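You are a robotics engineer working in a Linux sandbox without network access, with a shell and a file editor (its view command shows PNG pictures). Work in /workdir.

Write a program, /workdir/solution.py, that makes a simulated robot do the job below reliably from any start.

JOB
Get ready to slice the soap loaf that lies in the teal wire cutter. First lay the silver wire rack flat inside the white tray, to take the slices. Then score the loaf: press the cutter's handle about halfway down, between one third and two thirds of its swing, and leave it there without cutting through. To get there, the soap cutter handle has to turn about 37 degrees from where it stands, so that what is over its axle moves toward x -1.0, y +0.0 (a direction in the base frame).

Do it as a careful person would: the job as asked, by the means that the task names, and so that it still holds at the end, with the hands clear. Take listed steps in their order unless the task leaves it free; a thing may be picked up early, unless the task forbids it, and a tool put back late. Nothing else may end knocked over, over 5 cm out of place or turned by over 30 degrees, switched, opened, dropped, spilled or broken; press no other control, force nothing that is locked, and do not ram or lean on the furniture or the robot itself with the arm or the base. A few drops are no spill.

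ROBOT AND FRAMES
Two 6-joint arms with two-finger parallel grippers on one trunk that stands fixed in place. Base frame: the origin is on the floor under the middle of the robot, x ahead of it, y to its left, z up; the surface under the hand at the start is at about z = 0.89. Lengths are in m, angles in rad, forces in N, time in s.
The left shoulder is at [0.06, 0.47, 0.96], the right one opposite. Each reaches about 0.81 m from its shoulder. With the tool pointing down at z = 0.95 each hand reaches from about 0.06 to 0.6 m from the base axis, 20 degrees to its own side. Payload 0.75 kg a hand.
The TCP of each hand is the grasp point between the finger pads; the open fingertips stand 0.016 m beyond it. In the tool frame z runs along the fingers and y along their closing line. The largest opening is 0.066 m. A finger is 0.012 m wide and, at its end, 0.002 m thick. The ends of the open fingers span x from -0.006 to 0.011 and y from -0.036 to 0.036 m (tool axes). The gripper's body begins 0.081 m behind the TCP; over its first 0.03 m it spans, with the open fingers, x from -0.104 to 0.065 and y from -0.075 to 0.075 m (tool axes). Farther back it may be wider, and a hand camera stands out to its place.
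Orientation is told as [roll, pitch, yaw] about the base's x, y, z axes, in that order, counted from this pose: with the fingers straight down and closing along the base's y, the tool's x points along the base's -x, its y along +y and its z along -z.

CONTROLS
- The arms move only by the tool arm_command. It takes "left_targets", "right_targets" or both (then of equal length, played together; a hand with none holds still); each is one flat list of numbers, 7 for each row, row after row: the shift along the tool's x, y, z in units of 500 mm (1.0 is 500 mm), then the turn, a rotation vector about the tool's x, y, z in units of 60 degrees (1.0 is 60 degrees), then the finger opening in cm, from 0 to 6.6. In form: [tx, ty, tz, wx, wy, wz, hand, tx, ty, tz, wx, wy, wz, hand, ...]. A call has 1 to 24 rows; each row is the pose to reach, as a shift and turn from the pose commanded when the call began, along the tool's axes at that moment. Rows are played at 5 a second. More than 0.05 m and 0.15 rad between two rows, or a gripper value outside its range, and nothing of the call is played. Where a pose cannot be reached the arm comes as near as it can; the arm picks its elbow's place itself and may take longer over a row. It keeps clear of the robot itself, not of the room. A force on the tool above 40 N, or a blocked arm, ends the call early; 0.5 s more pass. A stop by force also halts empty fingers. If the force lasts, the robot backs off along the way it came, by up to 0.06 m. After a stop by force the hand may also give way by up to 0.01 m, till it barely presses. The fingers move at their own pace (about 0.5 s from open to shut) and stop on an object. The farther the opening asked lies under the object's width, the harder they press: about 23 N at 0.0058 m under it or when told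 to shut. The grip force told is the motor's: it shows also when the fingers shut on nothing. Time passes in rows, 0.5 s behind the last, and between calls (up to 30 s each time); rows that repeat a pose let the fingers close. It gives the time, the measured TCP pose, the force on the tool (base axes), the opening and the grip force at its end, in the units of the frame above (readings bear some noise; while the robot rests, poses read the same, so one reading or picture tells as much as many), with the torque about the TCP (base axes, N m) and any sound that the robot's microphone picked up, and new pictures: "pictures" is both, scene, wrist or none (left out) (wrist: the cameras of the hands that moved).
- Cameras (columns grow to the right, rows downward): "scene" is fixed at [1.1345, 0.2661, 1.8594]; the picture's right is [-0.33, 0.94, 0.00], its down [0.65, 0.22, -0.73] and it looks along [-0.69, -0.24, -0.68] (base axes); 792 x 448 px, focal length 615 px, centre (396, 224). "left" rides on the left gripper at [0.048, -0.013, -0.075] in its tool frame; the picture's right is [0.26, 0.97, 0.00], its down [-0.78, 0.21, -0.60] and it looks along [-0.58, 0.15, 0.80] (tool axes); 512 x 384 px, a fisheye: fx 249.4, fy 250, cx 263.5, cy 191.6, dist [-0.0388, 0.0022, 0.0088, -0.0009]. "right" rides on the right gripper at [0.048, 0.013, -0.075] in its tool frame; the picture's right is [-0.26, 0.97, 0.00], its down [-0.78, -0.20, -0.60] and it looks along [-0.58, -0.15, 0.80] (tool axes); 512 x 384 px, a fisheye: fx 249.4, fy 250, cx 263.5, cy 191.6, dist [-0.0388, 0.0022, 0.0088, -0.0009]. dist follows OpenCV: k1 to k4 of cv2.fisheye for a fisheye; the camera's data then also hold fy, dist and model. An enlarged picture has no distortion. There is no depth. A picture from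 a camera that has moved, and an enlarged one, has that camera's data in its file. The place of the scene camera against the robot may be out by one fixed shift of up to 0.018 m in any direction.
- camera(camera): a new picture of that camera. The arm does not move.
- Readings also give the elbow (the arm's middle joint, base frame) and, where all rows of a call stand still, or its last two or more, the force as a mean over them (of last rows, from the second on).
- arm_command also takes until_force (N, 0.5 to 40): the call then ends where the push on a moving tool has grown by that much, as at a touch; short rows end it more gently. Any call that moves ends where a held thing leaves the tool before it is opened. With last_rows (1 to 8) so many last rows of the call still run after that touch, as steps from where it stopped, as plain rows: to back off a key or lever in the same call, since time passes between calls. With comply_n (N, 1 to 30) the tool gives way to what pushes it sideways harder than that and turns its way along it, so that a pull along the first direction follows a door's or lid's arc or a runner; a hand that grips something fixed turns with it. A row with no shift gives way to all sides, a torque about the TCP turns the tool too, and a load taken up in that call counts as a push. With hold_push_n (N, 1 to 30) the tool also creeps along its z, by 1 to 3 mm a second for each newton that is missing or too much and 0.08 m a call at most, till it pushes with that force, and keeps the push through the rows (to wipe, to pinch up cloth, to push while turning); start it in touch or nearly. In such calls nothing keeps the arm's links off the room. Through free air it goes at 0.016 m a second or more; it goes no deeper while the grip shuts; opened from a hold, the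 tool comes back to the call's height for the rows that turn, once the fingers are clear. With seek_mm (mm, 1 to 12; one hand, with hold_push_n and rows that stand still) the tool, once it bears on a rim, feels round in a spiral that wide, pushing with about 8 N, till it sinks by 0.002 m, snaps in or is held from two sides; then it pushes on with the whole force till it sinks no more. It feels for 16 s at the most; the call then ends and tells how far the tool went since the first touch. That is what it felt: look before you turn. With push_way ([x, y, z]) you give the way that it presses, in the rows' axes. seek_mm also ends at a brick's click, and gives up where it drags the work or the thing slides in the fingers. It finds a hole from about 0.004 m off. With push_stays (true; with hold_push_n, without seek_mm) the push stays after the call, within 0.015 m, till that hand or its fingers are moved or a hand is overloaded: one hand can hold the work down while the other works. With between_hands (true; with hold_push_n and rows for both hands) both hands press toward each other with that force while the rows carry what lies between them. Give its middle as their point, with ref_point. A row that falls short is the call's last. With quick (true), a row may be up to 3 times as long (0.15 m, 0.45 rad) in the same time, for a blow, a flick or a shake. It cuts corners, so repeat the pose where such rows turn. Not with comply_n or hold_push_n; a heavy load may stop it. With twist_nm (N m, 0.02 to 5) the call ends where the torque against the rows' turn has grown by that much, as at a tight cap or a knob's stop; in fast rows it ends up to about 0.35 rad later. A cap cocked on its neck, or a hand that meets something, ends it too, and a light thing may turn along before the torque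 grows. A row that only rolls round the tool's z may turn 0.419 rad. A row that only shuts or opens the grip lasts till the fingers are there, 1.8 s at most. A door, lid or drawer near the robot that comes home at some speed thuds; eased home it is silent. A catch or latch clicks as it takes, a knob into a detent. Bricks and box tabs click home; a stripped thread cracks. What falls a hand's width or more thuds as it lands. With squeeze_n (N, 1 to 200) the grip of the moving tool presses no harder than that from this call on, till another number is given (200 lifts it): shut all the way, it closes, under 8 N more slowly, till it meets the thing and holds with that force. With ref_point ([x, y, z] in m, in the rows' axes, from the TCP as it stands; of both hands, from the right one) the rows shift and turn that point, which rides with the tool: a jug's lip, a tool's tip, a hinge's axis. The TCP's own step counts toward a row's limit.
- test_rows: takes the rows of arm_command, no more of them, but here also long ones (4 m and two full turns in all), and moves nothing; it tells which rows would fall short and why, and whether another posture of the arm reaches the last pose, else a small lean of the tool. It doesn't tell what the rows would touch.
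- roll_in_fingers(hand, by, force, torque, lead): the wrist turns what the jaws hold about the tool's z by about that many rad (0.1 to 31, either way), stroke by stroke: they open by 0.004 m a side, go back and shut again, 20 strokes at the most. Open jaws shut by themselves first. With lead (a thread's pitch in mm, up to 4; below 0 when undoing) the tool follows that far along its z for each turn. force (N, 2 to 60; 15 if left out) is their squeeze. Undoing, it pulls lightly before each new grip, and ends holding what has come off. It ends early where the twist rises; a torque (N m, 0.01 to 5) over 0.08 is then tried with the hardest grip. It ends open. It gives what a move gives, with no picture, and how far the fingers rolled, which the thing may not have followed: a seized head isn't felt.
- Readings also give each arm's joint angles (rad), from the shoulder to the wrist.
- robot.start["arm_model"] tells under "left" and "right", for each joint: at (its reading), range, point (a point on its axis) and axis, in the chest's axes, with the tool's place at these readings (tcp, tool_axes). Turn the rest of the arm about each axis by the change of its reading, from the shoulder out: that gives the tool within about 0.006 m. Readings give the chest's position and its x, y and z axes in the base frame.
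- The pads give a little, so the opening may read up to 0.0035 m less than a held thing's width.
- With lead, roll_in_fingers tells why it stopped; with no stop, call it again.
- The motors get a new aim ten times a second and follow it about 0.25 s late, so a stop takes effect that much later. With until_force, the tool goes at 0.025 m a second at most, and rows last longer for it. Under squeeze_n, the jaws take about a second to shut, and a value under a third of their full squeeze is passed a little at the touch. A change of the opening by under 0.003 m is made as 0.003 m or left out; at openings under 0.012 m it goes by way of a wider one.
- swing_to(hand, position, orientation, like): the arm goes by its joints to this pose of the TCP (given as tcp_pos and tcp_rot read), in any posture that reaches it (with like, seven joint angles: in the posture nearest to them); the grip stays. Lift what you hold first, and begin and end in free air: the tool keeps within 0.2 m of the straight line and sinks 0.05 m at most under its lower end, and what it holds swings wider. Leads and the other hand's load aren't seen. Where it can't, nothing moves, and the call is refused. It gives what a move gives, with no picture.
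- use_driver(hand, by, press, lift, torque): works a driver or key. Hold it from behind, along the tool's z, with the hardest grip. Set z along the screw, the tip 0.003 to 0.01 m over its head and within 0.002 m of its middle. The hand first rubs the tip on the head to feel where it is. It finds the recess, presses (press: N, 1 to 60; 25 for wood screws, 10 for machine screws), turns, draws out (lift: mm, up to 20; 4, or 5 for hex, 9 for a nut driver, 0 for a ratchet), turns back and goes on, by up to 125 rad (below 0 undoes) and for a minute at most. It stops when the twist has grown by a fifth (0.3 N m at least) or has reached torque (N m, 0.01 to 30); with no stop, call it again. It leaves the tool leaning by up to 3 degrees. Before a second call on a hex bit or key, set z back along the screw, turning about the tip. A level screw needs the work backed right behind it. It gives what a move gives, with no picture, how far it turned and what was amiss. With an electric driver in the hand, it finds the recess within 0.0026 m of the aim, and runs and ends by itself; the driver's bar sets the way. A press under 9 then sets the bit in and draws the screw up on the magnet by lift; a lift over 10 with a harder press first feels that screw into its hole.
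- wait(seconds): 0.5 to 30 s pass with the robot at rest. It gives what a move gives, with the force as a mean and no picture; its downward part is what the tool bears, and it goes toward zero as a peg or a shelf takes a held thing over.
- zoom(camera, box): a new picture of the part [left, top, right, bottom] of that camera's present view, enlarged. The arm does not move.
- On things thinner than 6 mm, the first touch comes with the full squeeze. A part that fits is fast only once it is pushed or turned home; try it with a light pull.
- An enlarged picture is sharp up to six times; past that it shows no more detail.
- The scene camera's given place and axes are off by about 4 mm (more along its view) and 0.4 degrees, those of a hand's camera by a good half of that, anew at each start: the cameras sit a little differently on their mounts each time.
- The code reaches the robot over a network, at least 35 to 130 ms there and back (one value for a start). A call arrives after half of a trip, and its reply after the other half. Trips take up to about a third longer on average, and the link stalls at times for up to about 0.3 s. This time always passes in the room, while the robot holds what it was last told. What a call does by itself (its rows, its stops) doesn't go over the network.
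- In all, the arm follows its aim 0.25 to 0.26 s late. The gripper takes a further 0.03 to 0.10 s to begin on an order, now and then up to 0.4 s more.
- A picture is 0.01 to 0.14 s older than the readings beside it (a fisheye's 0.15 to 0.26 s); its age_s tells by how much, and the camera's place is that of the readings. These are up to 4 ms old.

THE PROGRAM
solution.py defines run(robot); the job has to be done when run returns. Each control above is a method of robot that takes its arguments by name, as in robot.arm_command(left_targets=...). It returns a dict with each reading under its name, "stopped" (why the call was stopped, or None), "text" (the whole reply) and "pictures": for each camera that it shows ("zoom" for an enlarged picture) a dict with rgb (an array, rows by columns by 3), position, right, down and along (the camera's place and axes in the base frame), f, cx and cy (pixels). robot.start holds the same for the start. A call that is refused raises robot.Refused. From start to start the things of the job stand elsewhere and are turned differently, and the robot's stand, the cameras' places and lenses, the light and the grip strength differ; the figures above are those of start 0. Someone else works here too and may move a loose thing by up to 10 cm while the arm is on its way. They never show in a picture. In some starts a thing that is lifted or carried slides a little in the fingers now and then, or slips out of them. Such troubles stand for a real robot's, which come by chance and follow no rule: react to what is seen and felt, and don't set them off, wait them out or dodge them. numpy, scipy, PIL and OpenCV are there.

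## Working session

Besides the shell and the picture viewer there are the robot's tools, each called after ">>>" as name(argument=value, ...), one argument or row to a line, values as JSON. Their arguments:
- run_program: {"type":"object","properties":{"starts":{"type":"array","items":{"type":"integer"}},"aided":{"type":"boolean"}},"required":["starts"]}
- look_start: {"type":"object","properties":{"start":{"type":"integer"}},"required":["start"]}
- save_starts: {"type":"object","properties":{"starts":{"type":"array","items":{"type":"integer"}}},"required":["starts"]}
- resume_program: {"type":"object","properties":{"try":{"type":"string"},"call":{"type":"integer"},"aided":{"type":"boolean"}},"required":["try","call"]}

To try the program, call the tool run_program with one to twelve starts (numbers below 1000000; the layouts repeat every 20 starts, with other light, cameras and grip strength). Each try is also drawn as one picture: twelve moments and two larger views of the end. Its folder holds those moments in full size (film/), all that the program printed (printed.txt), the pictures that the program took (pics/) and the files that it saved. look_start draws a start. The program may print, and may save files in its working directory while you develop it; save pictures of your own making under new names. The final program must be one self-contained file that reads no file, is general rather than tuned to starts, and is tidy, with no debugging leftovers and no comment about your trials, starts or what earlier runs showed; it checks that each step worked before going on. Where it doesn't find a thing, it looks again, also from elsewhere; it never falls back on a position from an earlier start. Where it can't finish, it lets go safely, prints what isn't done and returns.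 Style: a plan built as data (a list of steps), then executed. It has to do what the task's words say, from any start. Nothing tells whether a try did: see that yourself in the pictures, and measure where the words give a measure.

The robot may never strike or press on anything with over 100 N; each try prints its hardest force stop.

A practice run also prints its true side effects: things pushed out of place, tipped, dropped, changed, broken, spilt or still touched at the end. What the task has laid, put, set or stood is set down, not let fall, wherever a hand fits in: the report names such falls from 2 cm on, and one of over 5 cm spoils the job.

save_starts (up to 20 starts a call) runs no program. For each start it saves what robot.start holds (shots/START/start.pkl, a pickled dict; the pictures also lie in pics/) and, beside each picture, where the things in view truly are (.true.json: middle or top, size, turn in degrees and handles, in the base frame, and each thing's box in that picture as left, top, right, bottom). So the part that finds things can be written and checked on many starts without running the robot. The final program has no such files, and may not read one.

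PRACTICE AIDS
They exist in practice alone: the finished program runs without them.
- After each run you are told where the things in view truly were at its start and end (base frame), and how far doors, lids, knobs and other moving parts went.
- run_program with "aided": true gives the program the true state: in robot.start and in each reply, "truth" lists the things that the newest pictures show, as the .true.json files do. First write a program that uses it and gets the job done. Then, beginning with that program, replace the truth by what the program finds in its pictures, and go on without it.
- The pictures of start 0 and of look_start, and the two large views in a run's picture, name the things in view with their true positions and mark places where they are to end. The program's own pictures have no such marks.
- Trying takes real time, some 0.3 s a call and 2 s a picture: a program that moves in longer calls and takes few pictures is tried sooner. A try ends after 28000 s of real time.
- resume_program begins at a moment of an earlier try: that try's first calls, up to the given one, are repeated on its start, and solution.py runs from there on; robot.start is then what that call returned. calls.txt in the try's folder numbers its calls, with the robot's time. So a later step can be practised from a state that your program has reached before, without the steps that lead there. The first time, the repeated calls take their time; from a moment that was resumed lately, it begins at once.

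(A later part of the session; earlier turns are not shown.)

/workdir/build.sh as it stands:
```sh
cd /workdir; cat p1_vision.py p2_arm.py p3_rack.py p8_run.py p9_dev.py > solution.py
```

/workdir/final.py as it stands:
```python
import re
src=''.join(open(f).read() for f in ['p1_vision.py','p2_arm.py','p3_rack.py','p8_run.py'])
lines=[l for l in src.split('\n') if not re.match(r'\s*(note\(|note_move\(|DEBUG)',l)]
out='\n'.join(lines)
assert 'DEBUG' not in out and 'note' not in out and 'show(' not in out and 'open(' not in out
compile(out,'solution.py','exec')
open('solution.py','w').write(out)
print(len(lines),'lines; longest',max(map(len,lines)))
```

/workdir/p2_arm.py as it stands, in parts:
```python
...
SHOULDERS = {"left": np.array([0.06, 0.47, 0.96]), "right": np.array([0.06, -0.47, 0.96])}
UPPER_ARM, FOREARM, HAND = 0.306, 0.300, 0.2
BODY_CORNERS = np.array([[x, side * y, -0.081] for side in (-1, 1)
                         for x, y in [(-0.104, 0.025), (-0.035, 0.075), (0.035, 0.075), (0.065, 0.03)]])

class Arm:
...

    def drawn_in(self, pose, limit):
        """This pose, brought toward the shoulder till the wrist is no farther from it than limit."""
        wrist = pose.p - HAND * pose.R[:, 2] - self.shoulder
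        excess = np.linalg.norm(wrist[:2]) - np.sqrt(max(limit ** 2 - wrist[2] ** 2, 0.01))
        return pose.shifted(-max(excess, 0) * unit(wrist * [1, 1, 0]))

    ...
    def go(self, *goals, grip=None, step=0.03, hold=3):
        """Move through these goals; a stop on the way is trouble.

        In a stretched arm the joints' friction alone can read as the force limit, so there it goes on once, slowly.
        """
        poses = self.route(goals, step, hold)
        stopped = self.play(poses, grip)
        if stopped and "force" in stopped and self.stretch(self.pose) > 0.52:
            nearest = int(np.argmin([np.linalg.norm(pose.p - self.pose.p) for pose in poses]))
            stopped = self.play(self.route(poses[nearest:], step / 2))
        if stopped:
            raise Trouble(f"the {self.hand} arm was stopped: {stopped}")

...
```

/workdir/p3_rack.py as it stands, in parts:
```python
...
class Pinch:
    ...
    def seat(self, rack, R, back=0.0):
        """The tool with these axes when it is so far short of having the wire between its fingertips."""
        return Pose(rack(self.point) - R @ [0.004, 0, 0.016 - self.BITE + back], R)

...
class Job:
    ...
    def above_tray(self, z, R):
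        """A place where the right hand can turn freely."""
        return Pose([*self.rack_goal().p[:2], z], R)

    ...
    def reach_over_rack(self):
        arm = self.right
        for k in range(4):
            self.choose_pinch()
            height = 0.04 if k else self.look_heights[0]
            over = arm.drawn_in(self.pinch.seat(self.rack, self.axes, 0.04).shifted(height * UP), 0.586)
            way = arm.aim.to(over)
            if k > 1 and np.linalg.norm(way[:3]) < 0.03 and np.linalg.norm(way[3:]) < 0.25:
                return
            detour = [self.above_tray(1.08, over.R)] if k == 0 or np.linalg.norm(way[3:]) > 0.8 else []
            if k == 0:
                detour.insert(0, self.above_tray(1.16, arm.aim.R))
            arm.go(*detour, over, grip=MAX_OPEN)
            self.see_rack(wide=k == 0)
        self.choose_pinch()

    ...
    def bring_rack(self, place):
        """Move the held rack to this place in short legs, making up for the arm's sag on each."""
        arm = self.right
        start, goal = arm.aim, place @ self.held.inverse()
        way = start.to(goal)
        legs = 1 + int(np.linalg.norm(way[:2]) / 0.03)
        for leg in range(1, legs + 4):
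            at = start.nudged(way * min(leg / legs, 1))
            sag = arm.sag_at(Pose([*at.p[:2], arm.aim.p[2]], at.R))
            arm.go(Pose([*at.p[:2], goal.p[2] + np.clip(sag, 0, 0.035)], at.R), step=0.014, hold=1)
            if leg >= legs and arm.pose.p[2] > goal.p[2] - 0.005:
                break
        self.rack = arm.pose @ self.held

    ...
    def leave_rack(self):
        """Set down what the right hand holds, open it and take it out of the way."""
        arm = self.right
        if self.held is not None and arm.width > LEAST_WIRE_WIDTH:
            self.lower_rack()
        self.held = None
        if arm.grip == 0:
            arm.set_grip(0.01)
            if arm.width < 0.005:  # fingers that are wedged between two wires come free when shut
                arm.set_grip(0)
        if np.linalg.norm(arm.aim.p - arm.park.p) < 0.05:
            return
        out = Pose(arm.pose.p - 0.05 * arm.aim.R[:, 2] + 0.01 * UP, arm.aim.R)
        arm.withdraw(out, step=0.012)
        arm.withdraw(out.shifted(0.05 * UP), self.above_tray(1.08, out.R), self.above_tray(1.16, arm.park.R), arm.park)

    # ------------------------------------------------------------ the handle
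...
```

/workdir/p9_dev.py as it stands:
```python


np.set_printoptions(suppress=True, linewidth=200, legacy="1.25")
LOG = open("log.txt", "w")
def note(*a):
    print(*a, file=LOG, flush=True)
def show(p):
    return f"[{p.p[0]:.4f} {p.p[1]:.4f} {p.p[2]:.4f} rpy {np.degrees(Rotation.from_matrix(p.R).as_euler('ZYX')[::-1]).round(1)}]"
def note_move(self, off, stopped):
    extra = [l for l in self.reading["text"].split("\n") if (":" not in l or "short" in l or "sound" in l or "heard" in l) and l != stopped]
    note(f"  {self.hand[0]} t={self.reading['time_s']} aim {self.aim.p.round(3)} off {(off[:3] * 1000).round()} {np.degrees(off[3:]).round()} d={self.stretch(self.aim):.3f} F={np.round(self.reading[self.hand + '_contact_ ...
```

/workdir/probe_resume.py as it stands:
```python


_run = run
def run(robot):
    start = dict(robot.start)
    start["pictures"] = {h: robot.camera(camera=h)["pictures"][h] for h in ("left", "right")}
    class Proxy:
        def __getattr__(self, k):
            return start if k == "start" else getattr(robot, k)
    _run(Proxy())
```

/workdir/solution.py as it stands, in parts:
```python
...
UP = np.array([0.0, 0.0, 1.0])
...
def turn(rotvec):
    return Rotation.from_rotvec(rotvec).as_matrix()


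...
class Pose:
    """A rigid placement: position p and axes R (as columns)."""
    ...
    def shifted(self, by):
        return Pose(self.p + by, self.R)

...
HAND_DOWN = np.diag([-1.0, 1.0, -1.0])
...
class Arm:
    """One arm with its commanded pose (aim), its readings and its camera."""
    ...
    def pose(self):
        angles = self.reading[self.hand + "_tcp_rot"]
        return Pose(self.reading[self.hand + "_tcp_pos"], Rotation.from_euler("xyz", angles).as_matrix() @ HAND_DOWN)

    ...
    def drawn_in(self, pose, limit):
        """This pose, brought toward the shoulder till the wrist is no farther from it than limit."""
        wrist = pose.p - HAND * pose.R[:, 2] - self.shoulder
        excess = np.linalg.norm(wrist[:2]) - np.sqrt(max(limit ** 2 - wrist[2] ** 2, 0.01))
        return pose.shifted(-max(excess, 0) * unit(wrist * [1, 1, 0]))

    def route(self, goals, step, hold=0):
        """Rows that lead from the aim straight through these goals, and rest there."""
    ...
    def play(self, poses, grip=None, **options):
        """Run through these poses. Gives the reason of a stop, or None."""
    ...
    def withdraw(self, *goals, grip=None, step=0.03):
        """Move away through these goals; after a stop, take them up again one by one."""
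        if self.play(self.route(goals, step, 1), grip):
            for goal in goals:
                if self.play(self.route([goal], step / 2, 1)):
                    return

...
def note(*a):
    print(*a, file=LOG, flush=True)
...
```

```bash
cd /workdir && cut -c1-170 runs/033_start136/log.txt | grep -v "^rack \[" | head -75; echo ...; grep -B2 "passed its" runs/033_start136/log.txt | grep " r t" | cut -c1-130 | tail -24; grep plan runs/033_start136/log.txt | awk 'NR%3==0' | cut -c1-120
```

```text
cutter [0.5984 0.0974 0.9335 rpy [ 0.   0.  -0.2]] 74.2 (0.75, 0.87)
tray [0.3451 -0.3214 0.9110 rpy [ 0.   0.  88.2]] [0.3517 -0.3200 0.9110 rpy [ 0.   0.  88.1]] ('rim', [13.8, 13.7, 9.9, 9.9], 1.0)
rack in scene [0.7026 -0.3963 0.9105 rpy [   0.7    0.2 -162.7]] (115.7, 118, 21.5, 22) beyond rim 0.374
== reach_over_rack
plan (True, -1, 0, -24, 3, -1, 0.055, 0.156) [0.3517 -0.3200 0.9145 rpy [ 0.   0.  88.1]]
  r t=40.7 aim [ 0.67  -0.4    1.026] off [-2. -1.  5.] [-0. -0. -0.] d=0.586 F=[-34.  -3. -12.] w=0.0658 
  r t=41.7 aim [ 0.67  -0.4    1.026] off [-2. -1.  6.] [-0. -0. -0.] d=0.586 F=[-30.  -3. -12.] w=0.0658 
plan (True, -1, 0, -24, 3, -1, 0.055, 0.156) [0.3517 -0.3200 0.9145 rpy [ 0.   0.  88.1]]
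  r t=45.1 aim [ 0.692 -0.393  1.004] off [-3.  0. 12.] [ 0. -0. -0.] d=0.586 F=[0. 1. 5.] w=0.0658 
plan (True, -1, 0, -24, 0, -1, 0.057, 0.156) [0.3517 -0.3200 0.9145 rpy [ 0.   0.  88.1]]
== enter_rack
  r t=48.9 aim [ 0.697 -0.396  0.951] off [-4.  2.  0.] [-0.  0.  0.] d=0.573 F=[17.  1.  6.] w=0.0129 
   miss [-3.1 -7.1 28.9] lean [-25.  -1. -65.]
  r t=52.2 aim [ 0.709 -0.4    0.94 ] off [-5.  2.  7.] [-0. -0. -0.] d=0.581 F=[-34.  -2.  -6.] w=0.0129 
   miss [ 3.3 -0.1 21.2] lean [-25.  -1. -65.]
  r t=55.5 aim [ 0.716 -0.398  0.919] off [-5.  0.  7.] [ 0.  0. -0.] d=0.583 F=[-31.  -1.  -2.] w=0.0129 
   miss [ 2.   1.  -0.5] lean [-25.  -1. -65.]
== pinch_rack
  r t=58.9 aim [ 0.716 -0.398  0.919] off [-4.  0.  8.] [-0.  0. -0.] d=0.583 F=[-15.  -2.   1.] w=0.0018 
   hold [0.7018 -0.3991 0.9182 rpy [   0.6    3.6 -160.6]] (20.8, 22, 0.0, 0)
   slid [ 0.6 -1.8  1.2] [ 1.1  0.3 -0.6] 0.0018
pinched 0.0018 25.8 [0.0104 0.0002 0.0063 rpy [-179.9   24.9    0.2]] [10.4  0.2  6.3]
== match_frames
offset [ 0.0016 -0.0028  0.0063] [0.7042 -0.3965 0.9105 rpy [   0.    -0.  -162.1]] (75.2, 118, 13.4, 22)
== move_rack
  r t=63.1 aim [ 0.712 -0.397  0.962] off [-4.  0. -4.] [-0.  1. -0.] d=0.591 F=[-26.  -3. -10.] w=0.0018 
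   hold [0.6975 -0.3991 0.9496 rpy [   0.3    2.8 -160.6]] (19.9, 22, 0.0, 0)
   slid [-0.  -0.1  0.1] [-0.1  0.2  0.1] 0.0018
  r t=65.1 aim [ 0.692 -0.378  0.983] off [  5.  -8. -26.] [-0.  2. -3.] d=0.583 F=[-35.  -2.  -9.] w=0.0018 stopped in row 4 (right hand): the force on the tool passed i
  r t=67.2 aim [ 0.692 -0.378  0.983] off [  6.  -6. -29.] [-0.  2. -1.] d=0.583 F=[-33.  -3.  -8.] w=0.0018 stopped in row 8 (right hand): the force on the tool passed i
TROUBLE the right arm was stopped: stopped in row 8 (right hand): the force on the tool passed its limit at 40 N (the readings are from after the stop); the commanded pos
height 0.0266
  r t=68.8 aim [ 0.698 -0.384  0.927] off [ 2. -1. -0.] [-0. -0. -0.] d=0.578 F=[28.  2. 10.] w=0.0018 
height -0.0005
  r t=69.8 aim [ 0.7   -0.385  0.927] off [0. 0. 3.] [-0. -0. -0.] d=0.580 F=[-35.  -2.  -7.] w=0.0018 
  r t=71.4 aim [ 0.7   -0.385  0.927] off [2. 0. 5.] [-0. -0. -0.] d=0.580 F=[-32.  -2.  -6.] w=0.0095 
  r t=73.4 aim [ 0.682 -0.394  0.986] off [  1.   1. -27.] [-0.  2.  0.] d=0.580 F=[ 2.  1. -8.] w=0.0095 
  r t=78.8 aim [ 0.314 -0.445  1.214] off [ 3.  4. -8.] [-0.  1.  0.] d=0.523 F=[  1.   1. -10.] w=0.0095 
  r t=79.8 aim [ 0.307 -0.469  1.225] off [ 4.  3. -8.] [-0.  1. -0.] d=0.528 F=[  0.   1. -11.] w=0.0095 
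cutter [0.5987 0.0976 0.9338 rpy [ 0.   0.  -0.3]] 74.1 (0.76, 0.89)
tray [0.3451 -0.3209 0.9110 rpy [ 0.   0.  88.2]] [0.3517 -0.3200 0.9110 rpy [ 0.   0.  88.1]] ('rim', [13.8, 13.7, 9.9, 9.9], 1.0)
rack in scene [0.6920 -0.3839 0.9104 rpy [   0.7   -0.1 -157. ]] (112.5, 118, 21.6, 22) beyond rim 0.364
== reach_over_rack
plan (True, -1, 0, -24, 0, -1, 0.057, 0.156) [0.3533 -0.3228 0.9208 rpy [ 0.   0.  88.1]]
  r t=91.9 aim [ 0.661 -0.394  1.033] off [-2. -0.  4.] [-0. -1. -0.] d=0.586 F=[-34.  -1. -13.] w=0.0661 
  r t=92.7 aim [ 0.661 -0.394  1.033] off [-2. -0.  4.] [-0. -1. -0.] d=0.586 F=[-31.  -2. -11.] w=0.0661 
plan (True, -1, 0, -21, 3, -1, 0.06, 0.149) [0.3533 -0.3228 0.9208 rpy [ 0.   0.  88.1]]
  r t=96.0 aim [ 0.68  -0.383  1.005] off [-1. -2.  3.] [ 0.  0. -0.] d=0.586 F=[-32.  -4.  -8.] w=0.0661 
plan (True, -1, 0, -21, 3, -1, 0.06, 0.149) [0.3533 -0.3228 0.9208 rpy [ 0.   0.  88.1]]
== enter_rack
  r t=99.7 aim [ 0.687 -0.383  0.953] off [ 0. -0.  4.] [-0. -1. -0.] d=0.575 F=[10.  2.  6.] w=0.0126 
   miss [ 2.4 -2.1 33.2] lean [-22.  -4. -67.]
  r t=103.2 aim [ 0.694 -0.384  0.936] off [-1.  1.  3.] [-0. -0. -0.] d=0.576 F=[-30.  -3.  -2.] w=0.0126 
   miss [ 0.8 -1.9 15.4] lean [-22.  -4. -68.]
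  r t=106.5 aim [ 0.7   -0.384  0.922] off [-1.  1.  4.] [-0. -0. -0.] d=0.579 F=[-31.  -2.  -3.] w=0.0126 
   miss [ 1.4 -0.1 -0.5] lean [-22.  -4. -68.]
== pinch_rack
  r t=109.9 aim [ 0.7   -0.384  0.922] off [0. 1. 4.] [-0. -0. -0.] d=0.579 F=[-32.  -3.   1.] w=0.0018 
   hold [0.6912 -0.3862 0.9167 rpy [  -0.4    2.8 -155.6]] (19.7, 20, 0.0, 0)
   slid [ 0.9 -2.1  1.9] [0.2 1.1 0.7] 0.0018
pinched 0.0018 26.3 [0.0099 -0.0002 0.0070 rpy [176.5  23.    0.5]] [ 9.9 -0.2  7. ]
== match_frames
offset [ 0.0019 -0.0026  0.005 ] [0.6936 -0.3834 0.9105 rpy [   0.    -0.  -156.9]] (76.3, 118, 15.1, 22)
== move_rack
  r t=113.6 aim [ 0.701 -0.383  0.961] off [ 0. -0.  1.] [-1.  0.  0.] d=0.593 F=[-35.  -2.  -9.] w=0.0018 
   hold [0.6919 -0.3868 0.9530 rpy [  -0.5    2.7 -155.4]] (20.0, 21, 0.0, 0)
   slid [-0.1  0.1  0. ] [-0.7 -0.3  0.2] 0.0018
  r t=115.4 aim [ 0.682 -0.367  0.982] off [ 12. -11. -33.] [-0.  2. -4.] d=0.587 F=[-35.  -4. -10.] w=0.0018 stopped in row 3 (right hand): the force on the tool passed 
  r t=116.8 aim [ 0.682 -0.367  0.982] off [ 13. -12. -40.] [-0.  2. -4.] d=0.587 F=[-34.  -2.  -9.] w=0.0018 stopped in row 4 (right hand): the force on the tool passed 
TROUBLE the right arm was stopped: stopped in row 4 (right hand): the force on the tool passed its limit at 40 N (the readings are from after the stop); the commanded pos
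height 0.016
  r t=118.2 aim [ 0.695 -0.379  0.926] off [ 0. -1. -0.] [ 0.  0. -0.] d=0.586 F=[33.  3. 11.] w=0.0018 
height -0.0001
  r t=119.2 aim [ 0.695 -0.38   0.926] off [-0.  0.  0.] [ 0.  0. -0.] d=0.587 F=[13.  2.  5.] w=0.0018 
  r t=120.8 aim [ 0.695 -0.38   0.926] off [-0. -0. -2.] [-0.  0. -0.] d=0.587 F=[19.  1.  5.] w=0.0091 
...
  r t=65.1 aim [ 0.692 -0.378  0.983] off [  5.  -8. -26.] [-0.  2. -3.] d=0.583 F=[-35.  -2.  -9.] w=0.0018 stopped in row 4 (rig
  r t=67.2 aim [ 0.692 -0.378  0.983] off [  6.  -6. -29.] [-0.  2. -1.] d=0.583 F=[-33.  -3.  -8.] w=0.0018 stopped in row 8 (rig
  r t=115.4 aim [ 0.682 -0.367  0.982] off [ 12. -11. -33.] [-0.  2. -4.] d=0.587 F=[-35.  -4. -10.] w=0.0018 stopped in row 3 (ri
  r t=116.8 aim [ 0.682 -0.367  0.982] off [ 13. -12. -40.] [-0.  2. -4.] d=0.587 F=[-34.  -2.  -9.] w=0.0018 stopped in row 4 (ri
  r t=164.6 aim [ 0.675 -0.362  0.98 ] off [  9.  -8. -29.] [-0.  1. -3.] d=0.591 F=[-37.  -3.  -8.] w=0.0018 stopped in row 4 (ri
  r t=166.6 aim [ 0.675 -0.362  0.98 ] off [  7.  -6. -27.] [-0.  2. -2.] d=0.591 F=[-19.  -2.  -4.] w=0.0018 stopped in row 8 (ri
  r t=214.7 aim [ 0.665 -0.356  0.978] off [  8.  -6. -26.] [-0.  1. -2.] d=0.583 F=[-28.  -2.  -5.] w=0.0014 stopped in row 4 (ri
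  r t=216.6 aim [ 0.665 -0.356  0.978] off [  4.  -5. -28.] [-0.  2. -1.] d=0.583 F=[-4. -0. -0.] w=0.0014 stopped in row 7 (right
  r t=265.2 aim [ 0.644 -0.348  0.979] off [ 14.  -9. -27.] [-0.  2. -5.] d=0.580 F=[-34.  -4.  -7.] w=0.0018 stopped in row 3 (ri
  r t=267.2 aim [ 0.644 -0.348  0.979] off [  7.  -5. -23.] [-0.  2. -2.] d=0.580 F=[-33.  -3.  -9.] w=0.0018 stopped in row 8 (ri
  r t=314.0 aim [ 0.629 -0.341  0.978] off [ 16. -10. -31.] [-0.  2. -5.] d=0.582 F=[-35.  -4.  -8.] w=0.0018 stopped in row 3 (ri
  r t=315.9 aim [ 0.629 -0.341  0.978] off [ 11.  -7. -30.] [-1.  2. -4.] d=0.582 F=[-29.  -3.  -6.] w=0.0018 stopped in row 7 (ri
  r t=360.8 aim [ 0.618 -0.34   0.977] off [ 17.  -9. -24.] [-0.  1. -6.] d=0.585 F=[-36.  -6. -10.] w=0.0018 stopped in row 3 (ri
  r t=362.5 aim [ 0.618 -0.34   0.977] off [ 13.  -8. -23.] [-0.  2. -5.] d=0.585 F=[-36.  -6.  -9.] w=0.0018 stopped in row 6 (ri
  r t=454.1 aim [ 0.607 -0.335  0.975] off [ 15.  -8. -25.] [ 0.  2. -5.] d=0.576 F=[-34.  -6.  -9.] w=0.0018 stopped in row 3 (ri
plan (True, -1, 0, -24, 0, -1, 0.057, 0.156) [0.3517 -0.3200 0.9145 rpy [ 0.   0.  88.1]]
plan (True, -1, 0, -21, 3, -1, 0.06, 0.149) [0.3533 -0.3228 0.9208 rpy [ 0.   0.  88.1]]
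plan (True, -1, 0, -18, 6, -1, 0.063, 0.143) [0.3535 -0.3225 0.9195 rpy [ 0.   0.  88.1]]
plan (True, -1, 0, -18, 0, -1, 0.066, 0.144) [0.3528 -0.3226 0.9185 rpy [ 0.   0.  88.1]]
plan (True, -1, 0, -15, 3, -1, 0.069, 0.136) [0.3538 -0.3229 0.9190 rpy [ 0.   0.  88.1]]
plan (True, -1, 0, -12, 0, -1, 0.075, 0.131) [0.3536 -0.3227 0.9180 rpy [ 0.   0.  88.1]]
plan (True, -1, 0, -9, 0, -1, 0.079, 0.125) [0.3517 -0.3248 0.9171 rpy [ 0.   0.  88.1]]
plan (True, -1, 0, -6, 3, -1, 0.081, 0.119) [0.3564 -0.3210 0.9176 rpy [ 0.   0.  88.1]]
plan (True, -1, 0, -6, 3, -1, 0.081, 0.12) [0.3558 -0.3199 0.9162 rpy [ 0.   0.  88.1]]
```

```bash
cd /workdir && cat > probe_fric.py <<'EOF'


def run(robot):
    arm = Arm(robot, "right")
    pitch = np.radians(20)
    R = turn([0, 0, 0.15]) @ turn([0, -pitch, 0]) @ HAND_DOWN
    out = np.array([np.cos(0.15), np.sin(0.15), 0])
    def at(d, z):
        return arm.drawn_in(Pose(np.array([0.06, -0.47, z]) + 0.9 * out, R), d)
    inward = -out * 0.02 + [0, 0.015, 0]
    def leg(by, up, yaw, step):
        return arm.play(arm.route([Pose(arm.aim.p + by + up * UP, turn(yaw * UP) @ arm.aim.R)], step, 1))
    S = {
        "A now": lambda: [leg(inward, 0.02, -0.15, 0.014), leg(inward, 0.005, -0.15, 0.014)],
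        "B no turn": lambda: [leg(inward, 0.02, 0, 0.014), leg(inward, 0.005, 0, 0.014)],
        "C no rise": lambda: [leg(inward, 0, -0.15, 0.014), leg(inward, 0.02, -0.15, 0.014)],
        "D radial": lambda: [leg(-out * 0.028, 0.02, 0, 0.014), leg(-out * 0.028, 0.005, 0, 0.014)],
        "E radial flat": lambda: [leg(-out * 0.028, 0, 0, 0.014), leg(-out * 0.028, 0.02, 0, 0.014)],
        "F radial long": lambda: [leg(-out * 0.06, 0.02, 0, 0.03)],
        "G slow": lambda: [leg(inward, 0.02, -0.15, 0.004), leg(inward, 0.005, -0.15, 0.004)],
    }
    arm.withdraw(Pose([0.45, -0.4, 1.12], R))
    for d in (0.592, 0.58, 0.565):
        for name, act in S.items():
            top = at(d, 0.985)
            arm.withdraw(top.shifted(-0.03 * out - 0.02 * UP), top.shifted(-0.035 * UP), step=0.012)
            arm.withdraw(top, step=0.014)
            f0 = np.round(arm.reading["right_contact_force"])
            note("##", d, name)
            res = act()
            print(d, name, "f0", f0, ["STOP" if r else "ok" for r in res], np.round(arm.reading["right_contact_force"]), "dz", round(1000 * (arm.pose.p[2] - top.p[2])))
    arm.withdraw(arm.aim.shifted(0.08 * UP - 0.1 * out), arm.park)
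EOF
sh build.sh; cat probe_fric.py >> solution.py
```

```text
(no output)
```

>>> run_program(
  starts=[136,128],
)

```text
start 136: the program ran to its end; ended at 145 s after 84 calls; force stops 6, the hardest at 40 N; side effects: none; picture: runs/034_start136/film.png
truly, at the start (base frame, m): wire drying rack middle [0.659, -0.358, 0.901], turned -163.0 degrees; white drying tray top [0.355, -0.321, 0.894], turned 88.0 degrees; soap cutter handle middle [0.636, 0.1, 1.049], turned to 74.0 degrees (shut 0.0, open 74.0); alcohol spray bottle trigger middle [0.38, -0.609, 1.07], turned to -0.0 degrees (shut 0.0, open 20.0); soap loaf middle [0.442, 0.504, 0.939], turned -166.0 degrees; alcohol spray bottle middle [0.38, -0.64, 1.002], turned -90.0 degrees; soap loaf middle [0.471, 0.411, 0.939], turned -166.0 degrees; drying tray middle [0.355, -0.321, 0.901], turned 88.0 degrees; scrap tub middle [0.4, 0.74, 0.93], turned 93.0 degrees
truly, at the end (base frame, m): wire drying rack middle [0.659, -0.358, 0.901], turned -163.0 degrees; white drying tray top [0.355, -0.321, 0.894], turned 88.0 degrees; soap cutter handle middle [0.636, 0.1, 1.049], turned to 74.0 degrees (shut 0.0, open 74.0); alcohol spray bottle trigger middle [0.38, -0.609, 1.07], turned to -0.0 degrees (shut 0.0, open 20.0); soap loaf middle [0.442, 0.504, 0.939], turned -166.0 degrees; soap loaf middle [0.471, 0.411, 0.939], turned -166.0 degrees; alcohol spray bottle middle [0.38, -0.64, 1.002], turned -90.0 degrees; drying tray middle [0.355, -0.321, 0.901], turned 88.0 degrees; scrap tub middle [0.4, 0.74, 0.93], turned 93.0 degrees
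truly, parts that move: soap cutter handle turns from 0 (shut) to 74 (open) degrees: 74 at the start, 74 to 74 on the way, 74 at the end; alcohol spray bottle trigger turns from 0 (shut) to 20 (open) degrees: -0 at the start, -0 to -0 on the way, -0 at the end; kitchen scale tare button slides from 0 (shut) to 2 (open) mm: -0 at the start, -0 to -0 on the way, -0 at the end
0.592 A now f0 [-36.  -5. -10.] ['STOP', 'ok'] [-8. -3. -9.] dz -24
0.592 B no turn f0 [-35.  -6. -10.] ['STOP', 'ok'] [37.  6.  5.] dz -28
0.592 C no rise f0 [-36.  -5. -10.] ['STOP', 'ok'] [38.  8.  6.] dz -22
0.592 D radial f0 [-35.  -6. -11.] ['STOP', 'ok'] [29.  4.  2.] dz -28
0.592 E radial flat f0 [-37.  -6. -10.] ['ok', 'ok'] [30.  4.  6.] dz -1
0.592 F radial long f0 [-36.  -6. -10.] ['ok'] [30.  4.  5.] dz 3
0.592 G slow f0 [-22.  -3.  -6.] ['STOP', 'STOP'] [-32.  -5.  -8.] dz -25
0.58 A now f0 [-32.  -4.  -8.] ['ok', 'ok'] [31.  6.  4.] dz 7
0.58 B no turn f0 [-32.  -5. -10.] ['ok', 'ok'] [32.  7.  6.] dz 7
0.58 C no rise f0 [-31.  -4.  -9.] ['ok', 'ok'] [30.  6.  3.] dz 1
0.58 D radial f0 [-32.  -4.  -9.] ['ok', 'ok'] [28.  4.  5.] dz 7
0.58 E radial flat f0 [-27.  -4.  -8.] ['ok', 'ok'] [28.  3.  4.] dz 4
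0.58 F radial long f0 [-33.  -4.  -9.] ['ok'] [27.  4.  4.] dz 4
0.58 G slow f0 [-32.  -5.  -9.] ['ok', 'ok'] [30.  7.  4.] dz 7
0.565 A now f0 [-29.  -4.  -8.] ['ok', 'ok'] [29.  8.  6.] dz 8
0.565 B no turn f0 [-28.  -4.  -8.] ['ok', 'ok'] [29.  5.  5.] dz 9
0.565 C no rise f0 [-28.  -4.  -8.] ['ok', 'ok'] [26.  6.  2.] dz 5
0.565 D radial f0 [-30.  -3.  -8.] ['ok', 'ok'] [27.  3.  4.] dz 9
0.565 E radial flat f0 [-29.  -4.  -8.] ['ok', 'ok'] [26.  4.  5.] dz 5
0.565 F radial long f0 [-26.  -4.  -9.] ['ok'] [26.  5.  4.] dz 5
0.565 G slow f0 [-24.  -4.  -8.] ['ok', 'ok'] [29.  7.  5.] dz 9

start 128: the program ran to its end; ended at 150 s after 84 calls; force stops 0; side effects: none; picture: runs/034_start128/film.png
truly, at the start (base frame, m): wire drying rack middle [0.654, -0.24, 0.901], turned -126.0 degrees; white drying tray top [0.39, -0.25, 0.894], turned 90.0 degrees; soap cutter handle middle [0.636, 0.15, 1.049], turned to 74.0 degrees (shut 0.0, open 74.0); alcohol spray bottle trigger middle [0.38, -0.559, 1.07], turned to -0.0 degrees (shut 0.0, open 20.0); alcohol spray bottle middle [0.38, -0.59, 1.002], turned -90.0 degrees; soap loaf middle [0.442, 0.554, 0.939], turned -166.0 degrees; soap loaf middle [0.471, 0.461, 0.939], turned -166.0 degrees; drying tray middle [0.39, -0.25, 0.901], turned 90.0 degrees; scrap tub middle [0.4, 0.79, 0.93], turned 93.0 degrees; soap loaf middle [0.519, 0.153, 0.954], turned 90.0 degrees
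truly, at the end (base frame, m): wire drying rack middle [0.729, -0.298, 0.901], turned -126.0 degrees; white drying tray top [0.39, -0.25, 0.894], turned 90.0 degrees; soap cutter handle middle [0.636, 0.15, 1.049], turned to 74.0 degrees (shut 0.0, open 74.0); alcohol spray bottle trigger middle [0.38, -0.559, 1.07], turned to -0.0 degrees (shut 0.0, open 20.0); alcohol spray bottle middle [0.38, -0.59, 1.002], turned -90.0 degrees; soap loaf middle [0.442, 0.554, 0.939], turned -166.0 degrees; soap loaf middle [0.471, 0.461, 0.939], turned -166.0 degrees; drying tray middle [0.39, -0.25, 0.901], turned 90.0 degrees; scrap tub middle [0.4, 0.79, 0.93], turned 93.0 degrees; soap loaf middle [0.519, 0.153, 0.954], turned 90.0 degrees
truly, parts that move: soap cutter handle turns from 0 (shut) to 74 (open) degrees: 74 at the start, 74 to 74 on the way, 74 at the end; alcohol spray bottle trigger turns from 0 (shut) to 20 (open) degrees: -0 at the start, -0 to -0 on the way, -0 at the end; first wire peg turns from 0 (shut) to 360 (open) degrees: 0 at the start, 0 to 0 on the way, 0 at the end
0.592 A now f0 [-34.  -4.  -9.] ['ok', 'ok'] [33.  8.  5.] dz 1
0.592 B no turn f0 [-34.  -5.  -9.] ['ok', 'ok'] [33.  6.  7.] dz 2
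0.592 C no rise f0 [-34.  -4.  -9.] ['ok', 'ok'] [32.  7.  7.] dz -3
0.592 D radial f0 [-36.  -6.  -9.] ['ok', 'ok'] [28.  5.  4.] dz 4
0.592 E radial flat f0 [-34.  -5.  -9.] ['ok', 'ok'] [28.  4.  5.] dz -1
0.592 F radial long f0 [-34.  -5.  -9.] ['ok'] [28.  3.  4.] dz 2
0.592 G slow f0 [-34.  -5. -10.] ['ok', 'ok'] [30.  6.  3.] dz 3
0.58 A now f0 [-30.  -4.  -8.] ['ok', 'ok'] [30.  7.  6.] dz 3
0.58 B no turn f0 [-32.  -5.  -7.] ['ok', 'ok'] [30.  6.  5.] dz 5
0.58 C no rise f0 [-30.  -4.  -8.] ['ok', 'ok'] [21.  5.  0.] dz 0
0.58 D radial f0 [-30.  -5.  -9.] ['ok', 'ok'] [27.  4.  5.] dz 6
0.58 E radial flat f0 [-30.  -4.  -8.] ['ok', 'ok'] [27.  4.  4.] dz 1
0.58 F radial long f0 [-30.  -5.  -8.] ['ok'] [27.  4.  3.] dz 2
0.58 G slow f0 [-31.  -5.  -8.] ['ok', 'ok'] [30.  7.  5.] dz 5
0.565 A now f0 [-21.  -4.  -8.] ['ok', 'ok'] [26.  6.  2.] dz 6
0.565 B no turn f0 [-26.  -4.  -8.] ['ok', 'ok'] [27.  5.  4.] dz 5
0.565 C no rise f0 [-27.  -3.  -7.] ['ok', 'ok'] [26.  6.  2.] dz 2
0.565 D radial f0 [-23.  -4.  -8.] ['ok', 'ok'] [25.  5.  4.] dz 8
0.565 E radial flat f0 [-25.  -3.  -7.] ['ok', 'ok'] [25.  5.  2.] dz 2
0.565 F radial long f0 [-23.  -4.  -7.] ['ok'] [25.  4.  3.] dz 4
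0.565 G slow f0 [-22.  -2.  -7.] ['ok', 'ok'] [27.  6.  4.] dz 7
```

```bash
cd /workdir && python - <<'EOF'
s=open('p2_arm.py').read()
s=s.replace('''UPPER_ARM, FOREARM, HAND = 0.306, 0.300, 0.2
''','''UPPER_ARM, FOREARM, HAND = 0.306, 0.300, 0.2
EASY_STRETCH = 0.578  # from shoulder to wrist; farther out, the joints' friction alone can read as the force limit
''')
s=s.replace('''        """Move through these goals; a stop on the way is trouble.

        In a stretched arm the joints' friction alone can read as the force limit, so there it goes on once, slowly.
        """
''','''        """Move through these goals. A stop on the way is trouble, but a stretched arm first goes on once, slowly."""
''')
s=s.replace("def drawn_in(self, pose, limit):","def drawn_in(self, pose, limit=EASY_STRETCH):")
open('p2_arm.py','w').write(s)
s=open('p3_rack.py').read()
s=s.replace("over = arm.drawn_in(self.pinch.seat(self.rack, self.axes, 0.04).shifted(height * UP), 0.586)","over = arm.drawn_in(self.pinch.seat(self.rack, self.axes, 0.04).shifted(height * UP))")
s=s.replace("arm.go(Pose([*at.p[:2], goal.p[2] + np.clip(sag, 0, 0.035)], at.R), step=0.014, hold=1)","arm.go(arm.drawn_in(Pose([*at.p[:2], goal.p[2] + np.clip(sag, 0, 0.035)], at.R)), step=0.014, hold=1)")
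s=s.replace('''        arm.withdraw(out.shifted(0.05 * UP), self.above_tray(1.08, out.R), self.above_tray(1.16, arm.park.R), arm.park)
''','''        higher = arm.drawn_in(out.shifted(0.05 * UP))
        arm.withdraw(higher, self.above_tray(1.08, out.R), self.above_tray(1.16, arm.park.R), arm.park)
''')
open('p3_rack.py','w').write(s)
EOF
diff p3_rack.py p3_v3.py | grep -c '^<'; sh build.sh; cat probe_resume.py >> solution.py
```

```text
10
```

>>> resume_program(
  try="031_start136",
  call=10,
)

```text
start 136: the program ran to its end; ended at 139 s after 68 calls; force stops 1, the hardest at 40 N; side effects: none; picture: runs/035_start136/film.png
truly, at the start (base frame, m): wire drying rack middle [0.659, -0.358, 0.901], turned -163.0 degrees; white drying tray top [0.355, -0.321, 0.894], turned 88.0 degrees; soap cutter handle middle [0.636, 0.1, 1.049], turned to 74.0 degrees (shut 0.0, open 74.0); alcohol spray bottle trigger middle [0.38, -0.609, 1.07], turned to -0.0 degrees (shut 0.0, open 20.0); soap loaf middle [0.442, 0.504, 0.939], turned -166.0 degrees; alcohol spray bottle middle [0.38, -0.64, 1.002], turned -90.0 degrees; soap loaf middle [0.471, 0.411, 0.939], turned -166.0 degrees; drying tray middle [0.355, -0.321, 0.901], turned 88.0 degrees; scrap tub middle [0.4, 0.74, 0.93], turned 93.0 degrees
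truly, at the end (base frame, m): wire drying rack middle [0.344, -0.321, 0.905], turned -90.0 degrees; white drying tray top [0.355, -0.321, 0.894], turned 88.0 degrees; soap cutter handle middle [0.56, 0.1, 1.048], turned to 38.4 degrees (shut 0.0, open 74.0); alcohol spray bottle trigger middle [0.38, -0.609, 1.07], turned to -0.0 degrees (shut 0.0, open 20.0); soap loaf middle [0.442, 0.504, 0.939], turned -166.0 degrees; tenth wire peg middle [0.446, 0.22, 1.076], turned to -0.0 degrees (shut 0.0, open 360.0); soap loaf middle [0.471, 0.411, 0.939], turned -166.0 degrees; alcohol spray bottle middle [0.38, -0.64, 1.002], turned -90.0 degrees; ninth wire peg middle [0.446, 0.191, 1.076], turned to 0.0 degrees (shut 0.0, open 360.0); eighth wire peg middle [0.446, 0.163, 1.076], turned to -0.0 degrees (shut 0.0, open 360.0); drying tray middle [0.355, -0.321, 0.901], turned 88.0 degrees; seventh wire peg middle [0.446, 0.134, 1.076], turned to -0.0 degrees (shut 0.0, open 360.0); scrap tub middle [0.4, 0.74, 0.93], turned 93.0 degrees
truly, parts that move: soap cutter handle turns from 0 (shut) to 74 (open) degrees: 74 at the start, 38.2 to 74.3 on the way, 38.4 at the end; alcohol spray bottle trigger turns from 0 (shut) to 20 (open) degrees: -0 at the start, -0 to -0 on the way, -0 at the end; kitchen scale tare button slides from 0 (shut) to 2 (open) mm: -0 at the start, -0 to -0 on the way, -0 at the end; first wire peg turns from 0 (shut) to 360 (open) degrees: 0 at the start, 0 to 0 on the way, 0 at the end; second wire peg turns from 0 (shut) to 360 (open) degrees: -0 at the start, -0 to -0 on the way, -0 at the end; eleventh wire peg turns from 0 (shut) to 360 (open) degrees: -0 at the start, -0 to -0 on the way, -0 at the end; ninth wire peg turns from 0 (shut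) to 360 (open) degrees: 0 at the start, 0 to 0 on the way, 0 at the end; eighth wire peg turns from 0 (shut) to 360 (open) degrees: -0 at the start, -0 to -0 on the way, -0 at the end
Done: lay the wire rack flat inside the tray
Done: press the cutter's handle halfway down
```

```bash
cd /workdir && cut -c1-150 runs/035_start136/log.txt | grep -v "^rack \[" | sed -n '/== move_rack/,$p' | cut -c1-135
```

```text
== move_rack
  r t=64.2 aim [ 0.699 -0.399  0.962] off [ -1.   1. -20.] [0. 2. 0.] d=0.578 F=[36.  2. -1.] w=0.0018 
  r t=65.4 aim [ 0.693 -0.4    0.982] off [ -3.   1. -23.] [-0.  2.  0.] d=0.578 F=[17.  1. -5.] w=0.0018 
   hold [0.6797 -0.4005 0.9503 rpy [   0.8    3.5 -161.1]] (19.8, 21, 0.0, 0)
   slid [ 0.6 -0.1 -0.2] [ 0.7 -1.7 -0.2] 0.0018
  r t=67.3 aim [ 0.679 -0.38   0.985] off [ -2.  -0. -20.] [-0.  2. -0.] d=0.572 F=[35.  3.  3.] w=0.0018 
  r t=68.5 aim [ 0.665 -0.36   0.982] off [ -4.  -1. -20.] [-0.  2. -0.] d=0.565 F=[35.  3.  3.] w=0.0018 
  r t=69.7 aim [ 0.651 -0.34   0.982] off [ -2.  -1. -18.] [-0.  2. -0.] d=0.561 F=[33.  4.  1.] w=0.0018 
  r t=70.9 aim [ 0.637 -0.321  0.98 ] off [ -1.  -1. -18.] [-0.  2. -0.] d=0.556 F=[32.  5.  0.] w=0.0018 
   hold [0.6273 -0.3273 0.9531 rpy [  -1.2    2.5 -135.1]] (19.4, 20, 0.0, 0)
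   slid [ 0.1 -0.3  0. ] [-1.3  0.   0. ] 0.0018
  r t=73.0 aim [ 0.611 -0.319  0.98 ] off [ -3.   1. -17.] [-1.  2. -0.] d=0.540 F=[20.  4. -2.] w=0.0018 
  r t=74.4 aim [ 0.585 -0.318  0.979] off [ -1.   0. -15.] [-0.  2.  0.] d=0.524 F=[20.  4. -3.] w=0.0018 
  r t=75.9 aim [ 0.559 -0.317  0.977] off [ -2.  -0. -13.] [-0.  1.  0.] d=0.509 F=[25.  4. -1.] w=0.0018 
   hold [0.5523 -0.3258 0.9562 rpy [  -0.    5. -110.]] (18.7, 20, 0.0, 0)
   slid [-0.5 -0.3 -0.8] [ 0.6 -1.9  0.4] 0.0018
  r t=77.8 aim [ 0.533 -0.316  0.974] off [ -0.  -1. -11.] [-0.  1. -0.] d=0.493 F=[22.  4. -2.] w=0.0018 
  r t=79.0 aim [ 0.508 -0.316  0.972] off [ 1. -0. -8.] [-1.  1. -0.] d=0.479 F=[22.  4. -1.] w=0.0018 
  r t=80.2 aim [ 0.482 -0.316  0.971] off [ 1. -1. -9.] [-0.  1. -0.] d=0.465 F=[20.  4. -1.] w=0.0018 
   hold [0.4808 -0.3279 0.9517 rpy [  0.7   1.7 -91.8]] (22.7, 23, 0.0, 0)
   slid [1.7 0.1 3.1] [ 0.9  1.8 -0.6] 0.0018
  r t=82.2 aim [ 0.457 -0.316  0.973] off [-2.  1. -7.] [-1.  1. -0.] d=0.443 F=[19.  4. -1.] w=0.0018 
  r t=83.4 aim [ 0.432 -0.316  0.971] off [-2. -1. -4.] [-1.  1.  0.] d=0.421 F=[20.  3.  1.] w=0.0018 
  r t=84.6 aim [ 0.407 -0.317  0.969] off [-1. -0. -3.] [-1.  1.  0.] d=0.398 F=[16.  2. -3.] w=0.0018 
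   hold [0.4044 -0.3268 0.9550 rpy [  0.3   3.7 -92. ]] (21.5, 22, 0.0, 0)
   slid [-0.2  0.  -0.5] [ 0.2 -0.5  0.2] 0.0018
  r t=86.5 aim [ 0.381 -0.316  0.967] off [-2. -1. -2.] [-1.  1.  0.] d=0.375 F=[18.  3.  1.] w=0.0018 
  r t=87.7 aim [ 0.354 -0.316  0.966] off [-3. -1. -1.] [-0.  0. -0.] d=0.353 F=[17.  2. -1.] w=0.0018 
   hold [0.3499 -0.3278 0.9552 rpy [  0.4   3.9 -92. ]] (21.5, 22, 0.0, 0)
   slid [-0.2  0.  -0.3] [ 0.1 -0.4  0. ] 0.0018
height 0.0328
  r t=90.7 aim [ 0.354 -0.316  0.932] off [-2. -1. 11.] [-0. -1.  0.] d=0.337 F=[2. 1. 7.] w=0.0018 
height 0.0105
  r t=91.7 aim [ 0.354 -0.316  0.927] off [-1. -0. 10.] [-0. -1.  0.] d=0.335 F=[3. 0. 7.] w=0.0018 
height 0.0052
  r t=92.7 aim [ 0.354 -0.316  0.922] off [-2. -0. 10.] [-0. -1. -0.] d=0.332 F=[ 2. -2.  7.] w=0.0018 
height -0.0005
  r t=93.7 aim [ 0.353 -0.317  0.932] off [-4. -0.  0.] [-0. -0. -0.] d=0.335 F=[ 5.  0. -6.] w=0.0018 
  r t=95.3 aim [ 0.353 -0.317  0.932] off [-4. -0.  0.] [-0. -0. -0.] d=0.335 F=[ 6.  2. -3.] w=0.0095 
  r t=97.1 aim [ 0.348 -0.339  0.987] off [-5.  0. -5.] [-0.  1.  0.] d=0.356 F=[  0.   1. -11.] w=0.0095 
  r t=102.5 aim [ 0.307 -0.469  1.225] off [-2. -0. -2.] [0. 1. 0.] d=0.528 F=[  1.   1. -10.] w=0.0095 
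cutter [0.5982 0.0979 0.9331 rpy [ 0.   0.  -0.4]] 74.1 (0.76, 0.88)
tray [0.3452 -0.3209 0.9110 rpy [ 0.   0.  88.2]] [0.3516 -0.3200 0.9110 rpy [ 0.   0.  88.1]] ('rim', [13.8, 13.7, 9.9, 9.9], 1.0)
rack in scene [0.3400 -0.3200 0.9144 rpy [ -0.   -0.  -90.3]] (115.1, 118, 20.3, 22) beyond rim -0.038
cutter [0.5987 0.0972 0.9339 rpy [-0.   0.  -0.3]] 74.1 (0.76, 0.87)
== reach_handle
  l t=112.1 aim [0.523 0.204 1.252] off [-3. -1. -2.] [0. 0. 0.] d=0.552 F=[-15.   9. -13.] w=0.0661 
bar [0.6056 0.1364 1.1727] (0.53, 0.86)
  l t=115.4 aim [0.573 0.158 1.206] off [-0.  2. -2.] [1. 0. 0.] d=0.568 F=[-18.  12. -13.] w=0.0661 
bar [0.5985 0.1534 1.1804] (0.63, 0.9)
  l t=118.3 aim [0.599 0.15  1.185] off [-1. -0. -1.] [1. 0. 0.] d=0.576 F=[-22.  12. -13.] w=0.05 
== grip_handle
bar [0.6008 0.1568 1.18  ] (0.56, 0.98)
  l t=120.5 aim [0.601 0.15  1.183] off [-2.  1.  1.] [0. 0. 0.] d=0.576 F=[-16.   8.  -7.] w=0.05 
  l t=122.1 aim [0.601 0.15  1.183] off [-1.  0. -1.] [0. 1. 0.] d=0.576 F=[-19.  11.  -5.] w=0.0178 
== press_handle
angle 74.1 0.0178
  l t=126.6 aim [0.441 0.152 1.125] off [21.  0. 12.] [ 1. -2. -0.] d=0.438 F=[-12.   9.  -6.] w=0.0136 stopped in row 20 (left hand): 
angle 40.6 0.0136
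  l t=128.2 aim [0.44  0.152 1.124] off [13.  1.  7.] [-0. -2.  1.] d=0.435 F=[ 31. -20.  13.] w=0.0129 
angle 38.4 0.0129
  l t=129.6 aim [0.453 0.153 1.135] off [ 1. -0. -4.] [ 0.  0. -0.] d=0.449 F=[-10.   6.  -7.] w=0.0129 
  l t=132.1 aim [0.453 0.153 1.135] off [ 1. -0. -4.] [0. 0. 0.] d=0.449 F=[-2.  2. -3.] w=0.0556 
  l t=134.7 aim [0.39  0.191 1.198] off [ 6. -2. -5.] [0. 0. 1.] d=0.444 F=[ 7. -5.  1.] w=0.0556 
  l t=138.7 aim [0.301 0.47  1.192] off [-3.  2.  3.] [-1. -1.  0.] d=0.496 F=[-10.  -2. -14.] w=0.0556 
cutter [0.5990 0.0980 0.9332 rpy [ 0.   0.  -0.2]] 38.7 (0.68, 0.81)
```

```bash
cd /workdir && python final.py && python -m pyflakes solution.py 2>/dev/null
```

```text
1227 lines; longest 120
```

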